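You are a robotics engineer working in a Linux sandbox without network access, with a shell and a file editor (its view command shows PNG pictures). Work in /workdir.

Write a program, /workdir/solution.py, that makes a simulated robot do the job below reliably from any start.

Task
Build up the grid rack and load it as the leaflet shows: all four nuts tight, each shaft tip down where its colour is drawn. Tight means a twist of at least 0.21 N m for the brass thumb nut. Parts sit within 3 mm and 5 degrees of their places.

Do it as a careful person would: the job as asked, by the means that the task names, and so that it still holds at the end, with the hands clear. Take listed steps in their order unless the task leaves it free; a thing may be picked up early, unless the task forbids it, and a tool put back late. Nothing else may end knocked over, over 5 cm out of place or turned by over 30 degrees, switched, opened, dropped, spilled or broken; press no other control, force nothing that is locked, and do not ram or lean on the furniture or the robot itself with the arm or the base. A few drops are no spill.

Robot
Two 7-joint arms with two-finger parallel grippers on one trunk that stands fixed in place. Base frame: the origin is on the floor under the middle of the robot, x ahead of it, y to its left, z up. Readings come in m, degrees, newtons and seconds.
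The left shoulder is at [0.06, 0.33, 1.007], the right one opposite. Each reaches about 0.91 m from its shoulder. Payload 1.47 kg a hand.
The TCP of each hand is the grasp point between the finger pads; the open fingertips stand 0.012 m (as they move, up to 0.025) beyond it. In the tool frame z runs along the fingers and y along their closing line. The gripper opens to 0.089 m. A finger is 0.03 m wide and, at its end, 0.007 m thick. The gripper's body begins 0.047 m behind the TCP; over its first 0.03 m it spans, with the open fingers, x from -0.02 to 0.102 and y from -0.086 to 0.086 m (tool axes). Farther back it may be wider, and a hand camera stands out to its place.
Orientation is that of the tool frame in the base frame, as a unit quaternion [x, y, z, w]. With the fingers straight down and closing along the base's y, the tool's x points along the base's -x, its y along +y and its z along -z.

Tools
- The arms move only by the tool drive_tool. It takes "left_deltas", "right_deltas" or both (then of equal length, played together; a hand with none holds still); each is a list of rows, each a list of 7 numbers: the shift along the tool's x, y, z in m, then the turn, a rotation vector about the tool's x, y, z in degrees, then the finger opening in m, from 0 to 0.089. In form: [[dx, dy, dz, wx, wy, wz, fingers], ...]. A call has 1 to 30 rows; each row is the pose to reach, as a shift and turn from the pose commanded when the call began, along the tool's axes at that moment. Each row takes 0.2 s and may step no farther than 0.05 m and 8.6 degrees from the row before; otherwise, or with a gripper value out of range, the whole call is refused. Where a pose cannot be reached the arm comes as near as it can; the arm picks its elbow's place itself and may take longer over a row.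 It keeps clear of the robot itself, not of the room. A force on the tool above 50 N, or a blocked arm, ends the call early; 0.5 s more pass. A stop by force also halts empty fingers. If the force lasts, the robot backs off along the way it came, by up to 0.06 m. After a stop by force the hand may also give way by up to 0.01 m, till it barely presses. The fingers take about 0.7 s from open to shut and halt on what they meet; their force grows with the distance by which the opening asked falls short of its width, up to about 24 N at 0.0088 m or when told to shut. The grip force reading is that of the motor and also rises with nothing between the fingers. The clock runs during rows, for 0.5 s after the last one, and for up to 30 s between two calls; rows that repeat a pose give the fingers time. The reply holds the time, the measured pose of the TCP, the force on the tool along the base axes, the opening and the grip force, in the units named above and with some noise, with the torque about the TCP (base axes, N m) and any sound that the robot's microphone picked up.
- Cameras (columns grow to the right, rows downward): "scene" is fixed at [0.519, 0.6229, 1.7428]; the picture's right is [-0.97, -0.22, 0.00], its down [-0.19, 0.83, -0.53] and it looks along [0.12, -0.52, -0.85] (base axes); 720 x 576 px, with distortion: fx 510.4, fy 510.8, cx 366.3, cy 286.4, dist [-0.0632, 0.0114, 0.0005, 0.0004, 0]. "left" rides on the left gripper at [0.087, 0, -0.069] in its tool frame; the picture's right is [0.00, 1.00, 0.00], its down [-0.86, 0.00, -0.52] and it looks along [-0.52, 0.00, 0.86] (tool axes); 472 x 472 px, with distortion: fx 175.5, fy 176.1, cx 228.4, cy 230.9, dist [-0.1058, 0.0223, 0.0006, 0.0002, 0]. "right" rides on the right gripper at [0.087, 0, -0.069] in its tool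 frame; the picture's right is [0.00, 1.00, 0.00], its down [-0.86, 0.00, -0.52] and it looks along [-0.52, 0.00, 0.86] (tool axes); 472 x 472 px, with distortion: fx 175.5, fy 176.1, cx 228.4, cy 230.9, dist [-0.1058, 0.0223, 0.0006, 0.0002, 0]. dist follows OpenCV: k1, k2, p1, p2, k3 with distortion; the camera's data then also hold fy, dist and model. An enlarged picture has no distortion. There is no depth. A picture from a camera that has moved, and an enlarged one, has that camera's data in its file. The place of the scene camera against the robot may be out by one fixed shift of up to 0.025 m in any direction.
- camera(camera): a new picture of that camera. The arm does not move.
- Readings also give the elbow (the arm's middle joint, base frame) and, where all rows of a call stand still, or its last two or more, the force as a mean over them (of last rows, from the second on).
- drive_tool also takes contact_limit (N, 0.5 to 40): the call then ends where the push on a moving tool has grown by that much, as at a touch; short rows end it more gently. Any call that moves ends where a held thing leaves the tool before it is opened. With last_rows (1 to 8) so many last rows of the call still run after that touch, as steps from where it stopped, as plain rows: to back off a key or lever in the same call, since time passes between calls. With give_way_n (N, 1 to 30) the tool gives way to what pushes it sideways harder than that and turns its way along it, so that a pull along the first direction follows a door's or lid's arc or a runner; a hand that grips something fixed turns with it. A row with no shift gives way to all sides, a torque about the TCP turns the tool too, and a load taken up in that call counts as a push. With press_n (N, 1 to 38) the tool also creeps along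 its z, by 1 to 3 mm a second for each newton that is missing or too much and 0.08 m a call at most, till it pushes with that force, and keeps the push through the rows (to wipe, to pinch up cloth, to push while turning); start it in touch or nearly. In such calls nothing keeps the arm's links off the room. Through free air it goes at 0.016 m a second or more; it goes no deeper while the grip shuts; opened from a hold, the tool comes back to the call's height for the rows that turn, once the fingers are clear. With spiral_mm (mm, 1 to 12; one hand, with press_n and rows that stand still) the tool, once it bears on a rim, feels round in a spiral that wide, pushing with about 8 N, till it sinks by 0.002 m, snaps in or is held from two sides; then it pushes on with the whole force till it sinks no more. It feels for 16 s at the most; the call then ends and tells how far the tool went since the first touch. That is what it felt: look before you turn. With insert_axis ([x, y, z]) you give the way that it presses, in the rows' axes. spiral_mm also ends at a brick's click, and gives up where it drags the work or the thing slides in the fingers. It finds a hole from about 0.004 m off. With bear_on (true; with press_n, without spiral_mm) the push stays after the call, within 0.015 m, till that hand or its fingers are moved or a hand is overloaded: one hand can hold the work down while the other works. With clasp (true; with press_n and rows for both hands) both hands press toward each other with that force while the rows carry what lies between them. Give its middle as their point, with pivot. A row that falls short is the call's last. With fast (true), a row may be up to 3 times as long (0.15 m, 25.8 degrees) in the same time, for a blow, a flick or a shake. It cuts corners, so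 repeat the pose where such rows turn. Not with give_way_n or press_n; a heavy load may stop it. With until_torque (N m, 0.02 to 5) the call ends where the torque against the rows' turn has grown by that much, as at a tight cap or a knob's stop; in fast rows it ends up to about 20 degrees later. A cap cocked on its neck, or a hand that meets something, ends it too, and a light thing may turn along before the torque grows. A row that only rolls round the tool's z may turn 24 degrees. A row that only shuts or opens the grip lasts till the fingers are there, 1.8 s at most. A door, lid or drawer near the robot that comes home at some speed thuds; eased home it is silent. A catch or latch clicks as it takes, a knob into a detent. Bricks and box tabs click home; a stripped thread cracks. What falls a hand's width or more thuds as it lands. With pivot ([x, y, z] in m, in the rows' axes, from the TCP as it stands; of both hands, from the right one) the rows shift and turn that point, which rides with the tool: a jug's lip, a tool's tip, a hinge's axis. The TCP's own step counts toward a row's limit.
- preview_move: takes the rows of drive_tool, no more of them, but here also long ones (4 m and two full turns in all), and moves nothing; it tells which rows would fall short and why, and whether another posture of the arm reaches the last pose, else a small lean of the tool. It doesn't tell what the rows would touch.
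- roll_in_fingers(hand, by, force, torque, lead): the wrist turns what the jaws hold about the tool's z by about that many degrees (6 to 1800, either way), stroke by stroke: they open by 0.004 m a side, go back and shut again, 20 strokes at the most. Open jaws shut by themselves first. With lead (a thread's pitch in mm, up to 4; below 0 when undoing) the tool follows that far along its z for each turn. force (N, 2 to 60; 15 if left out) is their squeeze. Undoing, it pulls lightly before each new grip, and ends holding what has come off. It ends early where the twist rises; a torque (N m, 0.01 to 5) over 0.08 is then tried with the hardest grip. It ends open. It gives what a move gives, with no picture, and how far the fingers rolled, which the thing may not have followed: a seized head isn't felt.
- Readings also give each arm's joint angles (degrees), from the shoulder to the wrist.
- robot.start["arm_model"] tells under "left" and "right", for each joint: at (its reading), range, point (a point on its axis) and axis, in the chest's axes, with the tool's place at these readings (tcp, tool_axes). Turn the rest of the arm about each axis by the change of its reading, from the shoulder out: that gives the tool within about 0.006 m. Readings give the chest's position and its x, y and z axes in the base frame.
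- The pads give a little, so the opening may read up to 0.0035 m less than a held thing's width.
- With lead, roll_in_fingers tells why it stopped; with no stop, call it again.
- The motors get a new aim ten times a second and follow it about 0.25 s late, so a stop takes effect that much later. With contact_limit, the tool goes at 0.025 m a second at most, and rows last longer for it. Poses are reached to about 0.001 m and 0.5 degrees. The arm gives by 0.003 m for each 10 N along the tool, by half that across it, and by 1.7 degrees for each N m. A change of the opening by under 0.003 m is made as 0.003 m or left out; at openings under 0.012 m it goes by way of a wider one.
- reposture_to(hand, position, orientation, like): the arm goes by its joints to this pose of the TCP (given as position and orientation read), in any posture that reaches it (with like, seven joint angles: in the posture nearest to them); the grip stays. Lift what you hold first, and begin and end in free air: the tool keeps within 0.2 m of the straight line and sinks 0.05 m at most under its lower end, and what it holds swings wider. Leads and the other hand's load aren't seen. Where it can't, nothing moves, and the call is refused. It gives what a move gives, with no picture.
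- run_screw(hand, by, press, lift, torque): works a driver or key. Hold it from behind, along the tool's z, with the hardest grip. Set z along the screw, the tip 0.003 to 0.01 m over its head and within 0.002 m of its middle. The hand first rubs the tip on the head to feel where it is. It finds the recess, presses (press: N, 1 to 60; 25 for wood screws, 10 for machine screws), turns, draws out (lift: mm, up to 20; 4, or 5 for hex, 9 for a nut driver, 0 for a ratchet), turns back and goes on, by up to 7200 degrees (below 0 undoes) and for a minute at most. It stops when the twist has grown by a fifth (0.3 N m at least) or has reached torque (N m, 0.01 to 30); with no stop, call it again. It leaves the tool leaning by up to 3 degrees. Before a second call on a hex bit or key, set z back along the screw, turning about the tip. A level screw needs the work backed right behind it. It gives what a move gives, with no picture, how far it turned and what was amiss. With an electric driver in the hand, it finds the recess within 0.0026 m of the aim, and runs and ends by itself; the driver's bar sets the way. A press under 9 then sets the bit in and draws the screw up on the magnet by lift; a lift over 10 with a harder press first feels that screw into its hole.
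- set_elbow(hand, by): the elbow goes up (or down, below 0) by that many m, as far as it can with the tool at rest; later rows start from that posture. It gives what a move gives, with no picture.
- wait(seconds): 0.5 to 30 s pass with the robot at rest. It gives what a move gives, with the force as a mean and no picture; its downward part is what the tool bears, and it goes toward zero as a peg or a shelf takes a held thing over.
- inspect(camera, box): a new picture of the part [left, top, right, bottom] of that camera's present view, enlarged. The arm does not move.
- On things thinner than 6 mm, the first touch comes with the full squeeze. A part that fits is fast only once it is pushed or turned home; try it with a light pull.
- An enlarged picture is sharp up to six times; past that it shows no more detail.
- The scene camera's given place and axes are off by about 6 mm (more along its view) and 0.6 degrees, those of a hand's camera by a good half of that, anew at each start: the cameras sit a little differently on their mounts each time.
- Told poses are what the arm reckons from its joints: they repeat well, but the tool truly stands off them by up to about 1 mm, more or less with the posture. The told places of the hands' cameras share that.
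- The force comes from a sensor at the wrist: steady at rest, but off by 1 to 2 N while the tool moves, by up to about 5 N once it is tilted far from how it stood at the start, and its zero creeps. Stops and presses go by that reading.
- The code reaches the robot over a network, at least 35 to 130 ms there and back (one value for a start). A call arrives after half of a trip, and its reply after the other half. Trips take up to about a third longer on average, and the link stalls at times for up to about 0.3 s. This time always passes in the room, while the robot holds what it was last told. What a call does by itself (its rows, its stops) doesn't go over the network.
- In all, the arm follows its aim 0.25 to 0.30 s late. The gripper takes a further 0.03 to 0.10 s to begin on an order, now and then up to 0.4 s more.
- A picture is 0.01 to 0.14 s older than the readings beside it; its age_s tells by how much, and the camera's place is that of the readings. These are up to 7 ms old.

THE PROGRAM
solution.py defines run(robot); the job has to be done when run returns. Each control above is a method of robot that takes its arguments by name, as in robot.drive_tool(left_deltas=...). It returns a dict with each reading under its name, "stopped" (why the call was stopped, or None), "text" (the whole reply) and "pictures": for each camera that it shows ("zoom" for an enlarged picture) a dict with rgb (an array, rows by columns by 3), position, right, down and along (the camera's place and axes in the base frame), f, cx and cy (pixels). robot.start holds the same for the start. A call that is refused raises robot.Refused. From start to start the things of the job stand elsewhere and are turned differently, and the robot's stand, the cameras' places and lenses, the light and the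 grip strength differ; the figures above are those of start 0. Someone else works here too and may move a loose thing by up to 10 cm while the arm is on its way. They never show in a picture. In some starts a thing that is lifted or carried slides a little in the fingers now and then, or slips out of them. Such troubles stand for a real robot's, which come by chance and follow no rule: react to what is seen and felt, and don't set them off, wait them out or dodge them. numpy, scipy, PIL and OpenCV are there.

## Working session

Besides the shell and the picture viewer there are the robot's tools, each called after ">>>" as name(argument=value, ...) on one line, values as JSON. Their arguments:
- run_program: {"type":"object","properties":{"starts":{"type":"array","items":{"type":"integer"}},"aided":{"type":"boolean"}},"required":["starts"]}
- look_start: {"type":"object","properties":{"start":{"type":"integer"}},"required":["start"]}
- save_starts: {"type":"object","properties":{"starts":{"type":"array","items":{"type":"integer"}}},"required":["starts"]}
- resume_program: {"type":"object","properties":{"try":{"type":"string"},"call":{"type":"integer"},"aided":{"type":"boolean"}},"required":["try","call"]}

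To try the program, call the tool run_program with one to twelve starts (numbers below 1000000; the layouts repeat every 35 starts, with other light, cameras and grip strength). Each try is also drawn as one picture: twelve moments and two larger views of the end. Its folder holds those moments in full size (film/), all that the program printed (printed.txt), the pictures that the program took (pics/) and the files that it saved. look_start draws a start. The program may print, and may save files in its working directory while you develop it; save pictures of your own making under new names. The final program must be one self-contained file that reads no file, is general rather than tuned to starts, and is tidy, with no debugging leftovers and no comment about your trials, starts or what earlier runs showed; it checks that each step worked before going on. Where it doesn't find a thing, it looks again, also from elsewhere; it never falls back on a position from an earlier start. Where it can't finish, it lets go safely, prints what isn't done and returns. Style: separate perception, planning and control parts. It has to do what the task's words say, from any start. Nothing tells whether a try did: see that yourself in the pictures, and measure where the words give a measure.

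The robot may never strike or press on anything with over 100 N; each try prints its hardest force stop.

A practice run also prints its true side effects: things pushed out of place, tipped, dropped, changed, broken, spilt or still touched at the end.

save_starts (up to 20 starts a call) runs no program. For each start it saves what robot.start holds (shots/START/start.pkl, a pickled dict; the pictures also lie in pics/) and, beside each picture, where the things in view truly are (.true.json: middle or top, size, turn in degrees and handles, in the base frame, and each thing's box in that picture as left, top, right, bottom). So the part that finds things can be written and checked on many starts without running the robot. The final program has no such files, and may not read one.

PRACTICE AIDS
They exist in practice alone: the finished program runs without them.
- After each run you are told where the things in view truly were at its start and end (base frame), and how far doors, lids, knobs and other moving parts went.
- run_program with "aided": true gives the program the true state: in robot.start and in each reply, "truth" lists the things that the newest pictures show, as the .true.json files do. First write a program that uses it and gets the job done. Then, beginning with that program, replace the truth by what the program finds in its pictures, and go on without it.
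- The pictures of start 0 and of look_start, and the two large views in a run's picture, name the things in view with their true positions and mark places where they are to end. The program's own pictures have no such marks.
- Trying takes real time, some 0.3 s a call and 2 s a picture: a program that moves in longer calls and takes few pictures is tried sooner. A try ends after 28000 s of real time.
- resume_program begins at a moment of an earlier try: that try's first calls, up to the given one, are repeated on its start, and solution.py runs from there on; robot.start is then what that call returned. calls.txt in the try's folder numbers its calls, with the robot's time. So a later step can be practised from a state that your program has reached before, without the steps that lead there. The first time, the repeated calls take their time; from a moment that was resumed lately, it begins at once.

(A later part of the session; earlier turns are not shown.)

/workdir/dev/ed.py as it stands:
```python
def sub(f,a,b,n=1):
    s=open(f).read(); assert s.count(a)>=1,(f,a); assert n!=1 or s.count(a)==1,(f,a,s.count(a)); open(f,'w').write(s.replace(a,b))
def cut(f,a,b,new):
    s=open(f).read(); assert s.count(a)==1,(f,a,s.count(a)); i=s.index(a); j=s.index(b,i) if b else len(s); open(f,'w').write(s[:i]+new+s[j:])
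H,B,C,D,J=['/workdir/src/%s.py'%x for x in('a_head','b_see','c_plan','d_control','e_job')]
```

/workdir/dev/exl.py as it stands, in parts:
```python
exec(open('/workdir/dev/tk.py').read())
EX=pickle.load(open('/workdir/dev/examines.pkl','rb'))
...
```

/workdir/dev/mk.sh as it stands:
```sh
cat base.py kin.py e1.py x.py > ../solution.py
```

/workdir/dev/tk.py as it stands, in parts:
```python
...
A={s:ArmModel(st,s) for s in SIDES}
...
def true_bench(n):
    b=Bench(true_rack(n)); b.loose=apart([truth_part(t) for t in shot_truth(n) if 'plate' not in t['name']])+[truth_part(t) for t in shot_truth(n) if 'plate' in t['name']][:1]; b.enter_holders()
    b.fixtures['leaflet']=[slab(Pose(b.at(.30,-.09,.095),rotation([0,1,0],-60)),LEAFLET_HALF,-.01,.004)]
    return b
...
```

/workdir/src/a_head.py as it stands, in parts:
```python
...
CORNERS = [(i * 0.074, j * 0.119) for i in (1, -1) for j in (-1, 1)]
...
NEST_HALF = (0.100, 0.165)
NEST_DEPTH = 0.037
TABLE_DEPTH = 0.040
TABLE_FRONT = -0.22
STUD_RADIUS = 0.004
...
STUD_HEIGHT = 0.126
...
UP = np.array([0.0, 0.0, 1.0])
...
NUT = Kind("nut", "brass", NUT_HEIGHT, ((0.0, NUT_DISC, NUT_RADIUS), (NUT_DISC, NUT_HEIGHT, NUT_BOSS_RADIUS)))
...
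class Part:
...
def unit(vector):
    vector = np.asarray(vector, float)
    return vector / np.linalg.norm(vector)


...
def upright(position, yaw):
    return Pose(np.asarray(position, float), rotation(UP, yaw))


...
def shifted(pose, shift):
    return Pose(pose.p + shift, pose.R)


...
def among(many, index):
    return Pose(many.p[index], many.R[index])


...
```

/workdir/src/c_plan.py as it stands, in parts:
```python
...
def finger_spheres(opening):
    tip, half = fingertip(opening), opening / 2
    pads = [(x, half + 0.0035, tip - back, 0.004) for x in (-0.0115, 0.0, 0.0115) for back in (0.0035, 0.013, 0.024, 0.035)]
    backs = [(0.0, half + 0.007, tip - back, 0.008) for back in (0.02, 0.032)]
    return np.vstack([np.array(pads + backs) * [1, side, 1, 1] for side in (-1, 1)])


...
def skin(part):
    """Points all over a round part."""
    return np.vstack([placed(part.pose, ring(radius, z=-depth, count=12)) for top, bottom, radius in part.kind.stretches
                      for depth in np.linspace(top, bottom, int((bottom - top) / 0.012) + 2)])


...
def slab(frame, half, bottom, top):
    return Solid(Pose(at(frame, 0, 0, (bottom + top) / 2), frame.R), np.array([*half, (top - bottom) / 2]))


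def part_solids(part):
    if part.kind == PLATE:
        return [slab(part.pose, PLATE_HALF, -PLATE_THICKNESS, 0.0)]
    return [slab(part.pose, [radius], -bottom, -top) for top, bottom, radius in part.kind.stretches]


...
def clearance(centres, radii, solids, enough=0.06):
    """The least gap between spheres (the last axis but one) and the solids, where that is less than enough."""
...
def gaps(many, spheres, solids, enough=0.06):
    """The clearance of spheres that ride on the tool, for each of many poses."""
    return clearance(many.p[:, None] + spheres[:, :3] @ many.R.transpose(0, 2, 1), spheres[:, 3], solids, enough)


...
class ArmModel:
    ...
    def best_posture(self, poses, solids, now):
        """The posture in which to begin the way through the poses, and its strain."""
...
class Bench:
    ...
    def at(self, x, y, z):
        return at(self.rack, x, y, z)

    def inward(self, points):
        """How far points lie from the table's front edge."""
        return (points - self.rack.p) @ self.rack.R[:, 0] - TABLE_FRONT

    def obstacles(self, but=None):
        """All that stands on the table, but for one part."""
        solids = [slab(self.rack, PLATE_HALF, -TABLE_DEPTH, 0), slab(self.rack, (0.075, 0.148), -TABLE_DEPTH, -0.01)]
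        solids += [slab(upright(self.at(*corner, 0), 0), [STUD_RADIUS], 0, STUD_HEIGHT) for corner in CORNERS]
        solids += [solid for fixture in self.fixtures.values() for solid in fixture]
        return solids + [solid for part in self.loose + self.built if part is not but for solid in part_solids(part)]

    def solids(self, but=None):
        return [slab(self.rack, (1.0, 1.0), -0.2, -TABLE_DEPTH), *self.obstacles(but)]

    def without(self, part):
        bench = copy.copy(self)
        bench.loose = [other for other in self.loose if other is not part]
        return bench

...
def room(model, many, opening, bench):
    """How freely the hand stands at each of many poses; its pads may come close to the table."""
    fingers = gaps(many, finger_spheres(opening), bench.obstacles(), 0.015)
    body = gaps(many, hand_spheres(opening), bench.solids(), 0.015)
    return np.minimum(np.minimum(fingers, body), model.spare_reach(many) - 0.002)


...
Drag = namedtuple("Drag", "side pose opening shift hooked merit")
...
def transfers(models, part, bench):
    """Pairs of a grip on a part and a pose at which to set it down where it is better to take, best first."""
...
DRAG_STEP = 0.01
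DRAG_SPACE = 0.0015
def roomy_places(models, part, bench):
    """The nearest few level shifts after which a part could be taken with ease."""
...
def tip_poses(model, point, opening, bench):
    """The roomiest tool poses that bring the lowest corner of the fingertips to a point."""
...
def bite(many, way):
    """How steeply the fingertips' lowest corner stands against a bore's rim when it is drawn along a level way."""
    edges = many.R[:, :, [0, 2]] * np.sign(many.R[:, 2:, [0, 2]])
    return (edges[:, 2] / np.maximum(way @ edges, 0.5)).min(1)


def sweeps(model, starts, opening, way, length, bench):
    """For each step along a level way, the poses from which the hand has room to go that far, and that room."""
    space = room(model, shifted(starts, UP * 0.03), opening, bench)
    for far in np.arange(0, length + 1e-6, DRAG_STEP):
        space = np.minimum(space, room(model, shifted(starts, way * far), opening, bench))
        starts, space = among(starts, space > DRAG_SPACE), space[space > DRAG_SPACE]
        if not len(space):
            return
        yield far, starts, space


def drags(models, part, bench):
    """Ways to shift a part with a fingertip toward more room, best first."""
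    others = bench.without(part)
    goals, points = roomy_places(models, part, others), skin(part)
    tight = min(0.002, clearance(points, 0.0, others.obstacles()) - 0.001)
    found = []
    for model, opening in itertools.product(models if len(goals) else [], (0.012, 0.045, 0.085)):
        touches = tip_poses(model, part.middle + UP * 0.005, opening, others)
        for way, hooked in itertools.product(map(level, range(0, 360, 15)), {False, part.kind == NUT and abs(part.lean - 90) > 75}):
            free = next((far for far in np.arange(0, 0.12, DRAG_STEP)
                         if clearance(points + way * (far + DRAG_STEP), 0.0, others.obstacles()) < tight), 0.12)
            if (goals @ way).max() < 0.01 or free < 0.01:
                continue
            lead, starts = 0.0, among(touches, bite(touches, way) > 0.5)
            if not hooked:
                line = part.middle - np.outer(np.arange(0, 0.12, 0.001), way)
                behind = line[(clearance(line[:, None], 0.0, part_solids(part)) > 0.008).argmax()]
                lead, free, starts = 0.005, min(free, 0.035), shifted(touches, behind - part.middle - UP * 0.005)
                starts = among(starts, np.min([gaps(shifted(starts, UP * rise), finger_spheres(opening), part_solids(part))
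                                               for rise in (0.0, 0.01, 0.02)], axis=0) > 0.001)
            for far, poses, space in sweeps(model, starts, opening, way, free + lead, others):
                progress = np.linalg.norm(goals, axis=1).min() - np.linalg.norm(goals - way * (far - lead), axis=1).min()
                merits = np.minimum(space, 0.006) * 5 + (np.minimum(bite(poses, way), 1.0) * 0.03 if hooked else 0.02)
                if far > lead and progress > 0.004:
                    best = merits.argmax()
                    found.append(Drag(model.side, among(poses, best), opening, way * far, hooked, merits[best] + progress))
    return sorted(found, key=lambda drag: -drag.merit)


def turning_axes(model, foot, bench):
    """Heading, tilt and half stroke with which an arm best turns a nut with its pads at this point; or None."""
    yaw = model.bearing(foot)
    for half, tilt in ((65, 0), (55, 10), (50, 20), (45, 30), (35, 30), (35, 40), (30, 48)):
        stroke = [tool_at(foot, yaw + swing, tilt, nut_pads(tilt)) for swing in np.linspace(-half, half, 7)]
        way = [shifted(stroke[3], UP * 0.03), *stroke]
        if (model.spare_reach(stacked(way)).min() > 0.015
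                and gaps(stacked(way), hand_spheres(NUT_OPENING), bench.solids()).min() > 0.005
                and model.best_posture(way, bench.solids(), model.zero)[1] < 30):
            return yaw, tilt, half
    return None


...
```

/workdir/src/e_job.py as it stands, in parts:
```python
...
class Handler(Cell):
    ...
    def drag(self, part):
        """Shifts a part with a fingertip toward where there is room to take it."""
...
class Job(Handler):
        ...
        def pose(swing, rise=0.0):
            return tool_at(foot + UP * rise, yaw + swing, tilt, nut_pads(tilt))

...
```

```bash
cd /workdir; export OMP_NUM_THREADS=1; cat > /tmp/e.py <<'E'
exec(open('/workdir/dev/ed.py').read())
cut(C,'def sweeps(model, starts','def turning_axes','''def sweeps(model, starts, opening, way, length, bench):
    """For each step along a level way, the poses from which the hand has room to go that far, and that room."""
    space = room(model, shifted(starts, UP * 0.03), opening, bench)
    for far in np.arange(0, length + 1e-6, DRAG_STEP):
        space = np.minimum(space, room(model, shifted(starts, way * far), opening, bench))
        starts, space = among(starts, space > DRAG_SPACE), space[space > DRAG_SPACE]
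        if not len(space):
            return
        yield far, starts, space


def behind(touches, opening, part, way):
    """The poses moved from over a part's middle to its side, from where they push it along a level way."""
    line = part.middle - np.outer(np.arange(0, 0.12, 0.001), way)
    start = line[(clearance(line[:, None], 0.0, part_solids(part)) > 0.008).argmax()]
    poses = shifted(touches, start - part.middle - UP * 0.005)
    space = [gaps(shifted(poses, UP * rise), finger_spheres(opening), part_solids(part)) for rise in (0.0, 0.01, 0.02)]
    return among(poses, np.min(space, axis=0) > 0.001)


def drag_gains(models, part, bench):
    """For each level way, what is gained by shifting a part no, one, two and more steps along it; the best way first."""
    goals, points = roomy_places(models, part, bench), skin(part)
    ways = []
    for way in map(level, range(0, 360, 15)) if len(goals) else []:
        shifts = np.outer(np.arange(0, 0.12, DRAG_STEP), way)
        space = clearance(points + shifts[:, None], 0.0, bench.obstacles())
        free = (space > min(0.002, space[0] - 0.001)) & (bench.inward(part.middle + shifts) > min(0.04, bench.inward(part.middle) - 0.001))
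        worth = 0.5 * np.minimum(space, 0.03) - np.linalg.norm(goals - shifts[:, None], axis=2).min(1)
        gains = (worth - worth[0])[np.logical_and.accumulate(free)]
        if len(gains) > 2:
            ways.append((way, gains))
    return sorted(ways, key=lambda entry: -entry[1][2:].max())


def drags(models, part, bench):
    """Ways to shift a part with a fingertip toward more room, best first."""
    bench = bench.without(part)
    touches = [(model, opening, tip_poses(model, part.middle + UP * 0.005, opening, bench))
               for model, opening in itertools.product(models, (0.012, 0.045, 0.085))]
    found = []
    for way, gains in drag_gains(models, part, bench):
        if sum(drag.merit > gains[2:].max() + 0.02 for drag in found) > 30:
            break
        for (model, opening, poses), hooked in itertools.product(touches, {False, part.kind == NUT and abs(part.lean - 90) > 75}):
            starts = among(poses, bite(poses, way) > 0.5) if hooked else behind(poses, opening, part, way)
            length = min((len(gains) - 1) * DRAG_STEP, 0.12 if hooked else 0.04)
            for far, able, space in sweeps(model, starts, opening, way, length, bench) if len(starts.p) else []:
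                steps = round(far / DRAG_STEP)
                merits = np.minimum(space, 0.006) * 3 + (np.minimum(bite(able, way), 1.0) * 0.02 if hooked else 0.01)
                merits += gains[steps] if hooked else gains[max(0, steps - 1):steps + 1].mean()
                found += [Drag(model.side, among(able, k), opening, way * far, hooked, merits[k])
                          for k in np.argsort(-merits)[:6:3] if steps > 1]
    return sorted(found, key=lambda drag: -drag.merit)


''')
sub(C,'''        solids += [slab(upright(self.at(*corner, 0), 0), [STUD_RADIUS], 0, STUD_HEIGHT) for corner in CORNERS]
''','''        solids += [slab(upright(self.at(*corner, 0), 0), [STUD_RADIUS], 0, STUD_HEIGHT) for corner in CORNERS]
        solids.append(slab(self.rack, NEST_HALF, -TABLE_DEPTH, FLANGE_HEIGHT - TABLE_DEPTH))
''')
sub(H,'TABLE_DEPTH = 0.040\n','FLANGE_HEIGHT = 0.006\nTABLE_DEPTH = 0.040\n')
E
python3 /tmp/e.py; cat > dev/t17.py <<'E'
exec(open('/workdir/dev/tk.py').read())
import sys
def workable(b,nut):
    for g,dn in transfers(M,nut,b)[:30]:
        m=A[g.side]
        if m.best_posture([g.approach,g.pose,g.approach,shifted(dn,UP*.1),dn],b.solids(nut),m.zero)[1]<50: return True
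for n,rel in((18,(110,100)),(4,(110,22)),(12,(147,119)),(5,(132,57)),(5,(141,44)),(8,(123,-59)),(8,(113,-77)),(9,(110,22)))[int(sys.argv[1])::2]:
    b=true_bench(n); b.loose=[p for p in b.loose if p.kind!=NUT]; nut=Part(NUT,upright(b.at(rel[0]/1e3,rel[1]/1e3,-.025),0)); out=[]
    for k in range(7):
        t=time.time()
        if workable(b,nut): out.append('OK'); break
        D=drags(M,nut,b); d=next((d for d in D if A[d.side].best_posture([d.pose,shifted(d.pose,d.shift)],b.solids(),A[d.side].zero)[1]<50),None)
        if d is None: out.append('none of %d'%len(D)); break
        nut=Part(NUT,shifted(nut.pose,d.shift-(0 if d.hooked else unit(d.shift)*.005)))
        out.append('%s%s #%d %.0fs'%('H' if d.hooked else 'P',((nut.pose.p-b.rack.p)[:2]*1e3).round().astype(int).tolist(),[id(x) for x in D].index(id(d)),time.time()-t))
    print(n,rel,*out,flush=True)
E
python3 dev/t17.py 0 > /tmp/o0 & python3 dev/t17.py 1 >/tmp/o1; wait; cat /tmp/o0 /tmp/o1
```

```text
18 (110, 100) P[114, 86] #0 8s H[131, 76] #0 4s H[149, 86] #0 4s H[149, 166] #0 4s OK
12 (147, 119) H[147, 169] #0 3s OK
5 (141, 44) H[149, 73] #11 8s P[159, 84] #1 5s H[159, 164] #0 4s OK
8 (113, -77) H[108, -58] #0 4s H[122, -72] #0 4s H[136, -86] #0 6s H[136, -196] #0 4s OK
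4 (110, 22) H[136, 37] #0 5s OK
5 (132, 57) OK
8 (123, -59) H[137, -73] #4 14s H[123, -87] #1 6s H[123, -197] #0 6s OK
9 (110, 22) none of 0
```

```bash
cd /workdir; ls; wc src/*; cat src/mk.sh; ls runs | tail -5; cat dev/y.py; cat dev/zi.py
```

```text
__pycache__
dev
mont.py
old
pics
runs
shots
solution.py
src
start0
t2.py
truth.txt
      0       0       0 src/__pycache__
    215     878    6888 src/a_head.py
    652    4187   33550 src/b_see.py
    862    5794   45813 src/c_plan.py
    241    1156   11733 src/d_control.py
    728    4039   38215 src/e_job.py
      3      24     172 src/mk.sh
   2701   16078  136371 total
cd /workdir/src
if [ -n "$1" ]; then cat [a-f]_*.py ../dev/dbg.py ../dev/$1 > ../solution.py; else cat [a-f]_*.py > ../solution.py; fi
python3 -m py_compile ../solution.py
029_start54
029_start72
029_start75
029_start76
029_start85
import traceback
def fmt(x):
    if isinstance(x,Part): return '%s%s ax%s'%(x.kind.name[:5],(x.middle*1e3).round(1).tolist(),x.pose.R[:,2].round(3).tolist())
    if isinstance(x,Kind): return x.name
    if isinstance(x,Grip): return 'G(%s %s sp%.1f m%.1f)'%(x.side,fmt(x.pose),x.space*1e3,x.merit)
    if isinstance(x,Pose): return 'P(%s z%s)'%((x.p*1e3).round(1).tolist(),x.R[:,2].round(3).tolist())
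    if isinstance(x,np.ndarray): return str((x*1e3).round(1).tolist()) if x.size<=3 else 'arr'
    if isinstance(x,(list,tuple)): return '['+' '.join(fmt(y) for y in x[:6])+']'
    if isinstance(x,(float,np.floating)): return '%.4g'%x
    if isinstance(x,(str,int,type(None),np.bool_)): return str(x)
    return type(x).__name__
DEPTH=[0]
def spy(owner,name,top=False,args=True):
    g=globals(); f=g[name] if owner is None else getattr(owner,name)
    def w(*a,**k):
        if top: dbg('==',name,fmt([x for x in a[1:] if not isinstance(x,list)]))
        DEPTH[0]+=owner is None; t0=time.process_time()
        try: r=f(*a,**k)
        except Failure as e:
            if top and not getattr(e,'told',0): dbg('!!',name,e); e.told=1
            raise
        except Exception as e:
            if not getattr(e,'told',0): dbg('!! BUG',traceback.format_exc()); print('BUG',JOB.link.robot.n,name,repr(e)); e.told=1
            raise
        finally: DEPTH[0]-=owner is None
        if DEPTH[0]==0 and not top: dbg('>>',name,fmt([x for x in a if isinstance(x,(Pose,Part,Kind)) or (isinstance(x,np.ndarray) and x.size==3)]) if args else '','->',fmt(r).replace(', ',','),'%.1fs'%(time.process_time()-t0))
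        return r
    if owner is None: g[name]=w
    else: setattr(owner,name,w)
def eyed(name):
    f=getattr(Eye,name)
    def w(s,*a):
        v=f(s,*a); n=s.link.robot.n; T=s.link.readings.get('truth') or []
        d=dict(v.__dict__,rgb=cv2.imencode('.png',v.rgb.clip(0,255).astype(np.uint8))[1],told=tuple(v.told),pose=tuple(v.pose),tool=tuple(s.carrier()),truth=T,args=a,rack=tuple(JOB.bench.rack))
        with open('views.pkl','ab') as o: pickle.dump((n,d),o)
        if a and a[1]<.12:
            for t in T:
                if np.linalg.norm(np.array(t['centre'])[:2]-a[0][:2])<.025: dbg('   T',t['name'][-9:],t['centre'],'yaw',t['yaw'],'tilt',t['tilt'],t['foot_top_z'])
        return v
    setattr(Eye,name,w)
def snap(n):
    b=JOB.bench; P=lambda L:[(p.kind.name,tuple(p.pose)) for p in L]
    with open('bench.pkl','ab') as o: pickle.dump((n,dict(rack=tuple(b.rack),loose=P(b.loose),built=P(b.built),lost=P(b.lost),fix={k:[(tuple(s.frame),s.half) for s in v] for k,v in b.fixtures.items()},joints={s:h.joints for s,h in JOB.hands.items()})),o)
def tweak(): pass
def run(robot):
    global JOB
    for n in 'locate find_top refit measure find_held find_swung find_end_on fit_plate find_plate find_spacers find_nuts find_shafts calibrate turning_axes plate_pitch leaflet_frame handover'.split(): spy(None,n,args=n in('locate','find_top','refit'))
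    for n in 'survey install free_nuts drag present restore_plate pick rearrange put_down unload seek tighten pass_shaft insert_shaft centre_shaft review'.split(): spy(Job,n,True)
    for n in 'arrived examine workable'.split(): spy(Job,n,args=False)
    eyed('zoom'); eyed('view')
    for n in 'install','rearrange','seek':
        def mk(f):
            def w(*a): snap(JOB.link.robot.n); return f(*a)
            return w
        setattr(Job,n,mk(getattr(Job,n)))
    import builtins; globals()['print']=lambda *a,**k: builtins.print(*a,**k) if 'file' in k else builtins.print(' '.join(map(str,a))[:400 if 'Traceback' in str(a) or 'line' in str(a) else 70])
    import os; dbg('cwd',os.getcwd()); tweak()
    JOB=Job(Log(robot))
    try: JOB.work(); print('end',len(JOB.bench.built))
    except Exception: print(traceback.format_exc()[-400:]); dbg(traceback.format_exc())
# fault injection; k = start//35: 0 none; k%4==1 swings only; 2 drops; 3 both; k%4==0 quick without faults
def tweak():
    import os,builtins
    n=int(os.getcwd().split('start')[-1]); k=n//35; rng=np.random.default_rng(n)
    if not k: return
    P_SW=(0,.7,0,.3)[k%4]; P_DR=(0,0,.8,.5)[k%4]; used=set(); STEP=['']
    def quick(s,place):
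        s.use('left')
    Job.tighten=quick
    def swing(kind):
        top={'spacer':25,'nut':12,'grid plate':7}.get(kind.name,8); return rng.choice([-1,1])*rng.uniform(2,top)
    pk=Job.pick
    def pick(s,part,grip,way):
        if (STEP[0],'sw') in used or rng.random()>=P_SW or part.kind==PLATE or part.kind==NUT: return pk(s,part,grip,way)
        th=swing(part.kind); R=rotation([0,1,0],th)
        if part.kind==SPACER and (part.lean>5 or not s.on_peg(part)): return pk(s,part,grip,way)
        if part.kind.colour in SHAFTS and not s.in_tray(part): return pk(s,part,grip,way)
        g=grip._replace(pose=Pose(grip.pose.p,grip.pose.R@R),approach=Pose(grip.approach.p,grip.approach.R@R)); g=g._replace(held=compose(inverse(g.pose),part.pose))
        m=s.hands[g.side].model
        if room(m,stacked([g.pose,g.approach]),g.opening,s.bench.without(part)).min()<.001 or gaps(stacked([g.pose]),hand_spheres(g.width),part_solids(part))[0]<.001: return pk(s,part,grip,way)
        used.add((STEP[0],'sw')); dbg('** swing',th); h=pk(s,part,g,[g.approach,g.pose,*way[2:]]); dbg('** true held',fmt(h.held)); h.held=Part(part.kind,grip.held); return h
    Job.pick=pick
    ps=Job.pass_shaft
    def pass_shaft(s,wanted,onward):
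        if rng.random()>=P_SW: return ps(s,wanted,onward)
        th=rng.choice([-1,1])*rng.uniform(1,7); w=compose(Pose(np.zeros(3),rotation([0,1,0],th)),wanted); dbg('** swing left',th)
        if gaps(stacked([inverse(w)]),hand_spheres(.044),part_solids(Part(SHAFTS['red'],upright([0,0,0],0))))[0]<.001: w=compose(Pose(np.zeros(3),rotation([0,1,0],-th)),wanted)
        ps(s,w,onward); h=s.hands['left']; dbg('** true held',fmt(h.held)); h.held=Part(h.held.kind,wanted)
    Job.pass_shaft=pass_shaft
    dr=Hand.drive; cnt={}
    def drive(h,steps,**o):
        if not h.held: cnt.pop(h.side,None); return dr(h,steps,**o)
        if h.side not in cnt:
            sh=h.held.kind.colour in SHAFTS; p=P_DR*(.6 if sh and h.side=='right' else .6 if h.held.kind in(NUT,PLATE) else 1)
            cnt[h.side]=int(rng.integers(2,32 if sh and h.side=='left' else 42)) if rng.random()<p and (STEP[0],'dr') not in used else 10**6
        if o or len(steps)<3 or steps[-1][1]>0: return dr(h,steps,**o)
        if cnt[h.side]>=len(steps): cnt[h.side]-=len(steps); return dr(h,steps,**o)
        i=cnt[h.side]; cnt[h.side]=10**6; used.add((STEP[0],'dr')); pl=h.held.kind==PLATE
        w=PLATE_OPENING if pl else min(.089,h.opening+.012); rest=[p for p,_ in (steps[i:]+[steps[-1]]*3)[:3]]
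        dbg('** drop at row',i); held=h.held; h.held=None
        for f in range(0,i,20):
            if i-f<=20: dr(h,steps[f:i]+[(p,w) for p in rest])
            else: dr(h,steps[f:f+20])
        if not i: dr(h,[(p,w) for p in rest])
        h.held=held; h.link.call('wait',seconds=.5)
        if pl: h.aim=h.pose; h.part_from_load(); raise Failure('the grid plate slipped out (inj)')
        return dr(h,[(h.aim,0.0)])
    Hand.drive=drive
    def work(s):
        for name,step,arguments in s.steps():
            STEP[0]=name; dbg('#### STEP',name)
            try: s.persist(step,*arguments)
            except Failure as f:
                builtins.print('GAVE UP',s.link.robot.n,name,str(f)[:60]); dbg('GAVE UP',name,f); s.bench.lost.clear()
                if 'find the' in name or 'plate' in name: break
                if 'measure the' in name: s.seats={c:s.bench.at(*c,DECK_HEIGHT+HEAD_LENGTH) for c in CELLS}
                s.stand_clear()
        s.stand_clear()
    Job.work=workwc: src/__pycache__: Is a directory
```

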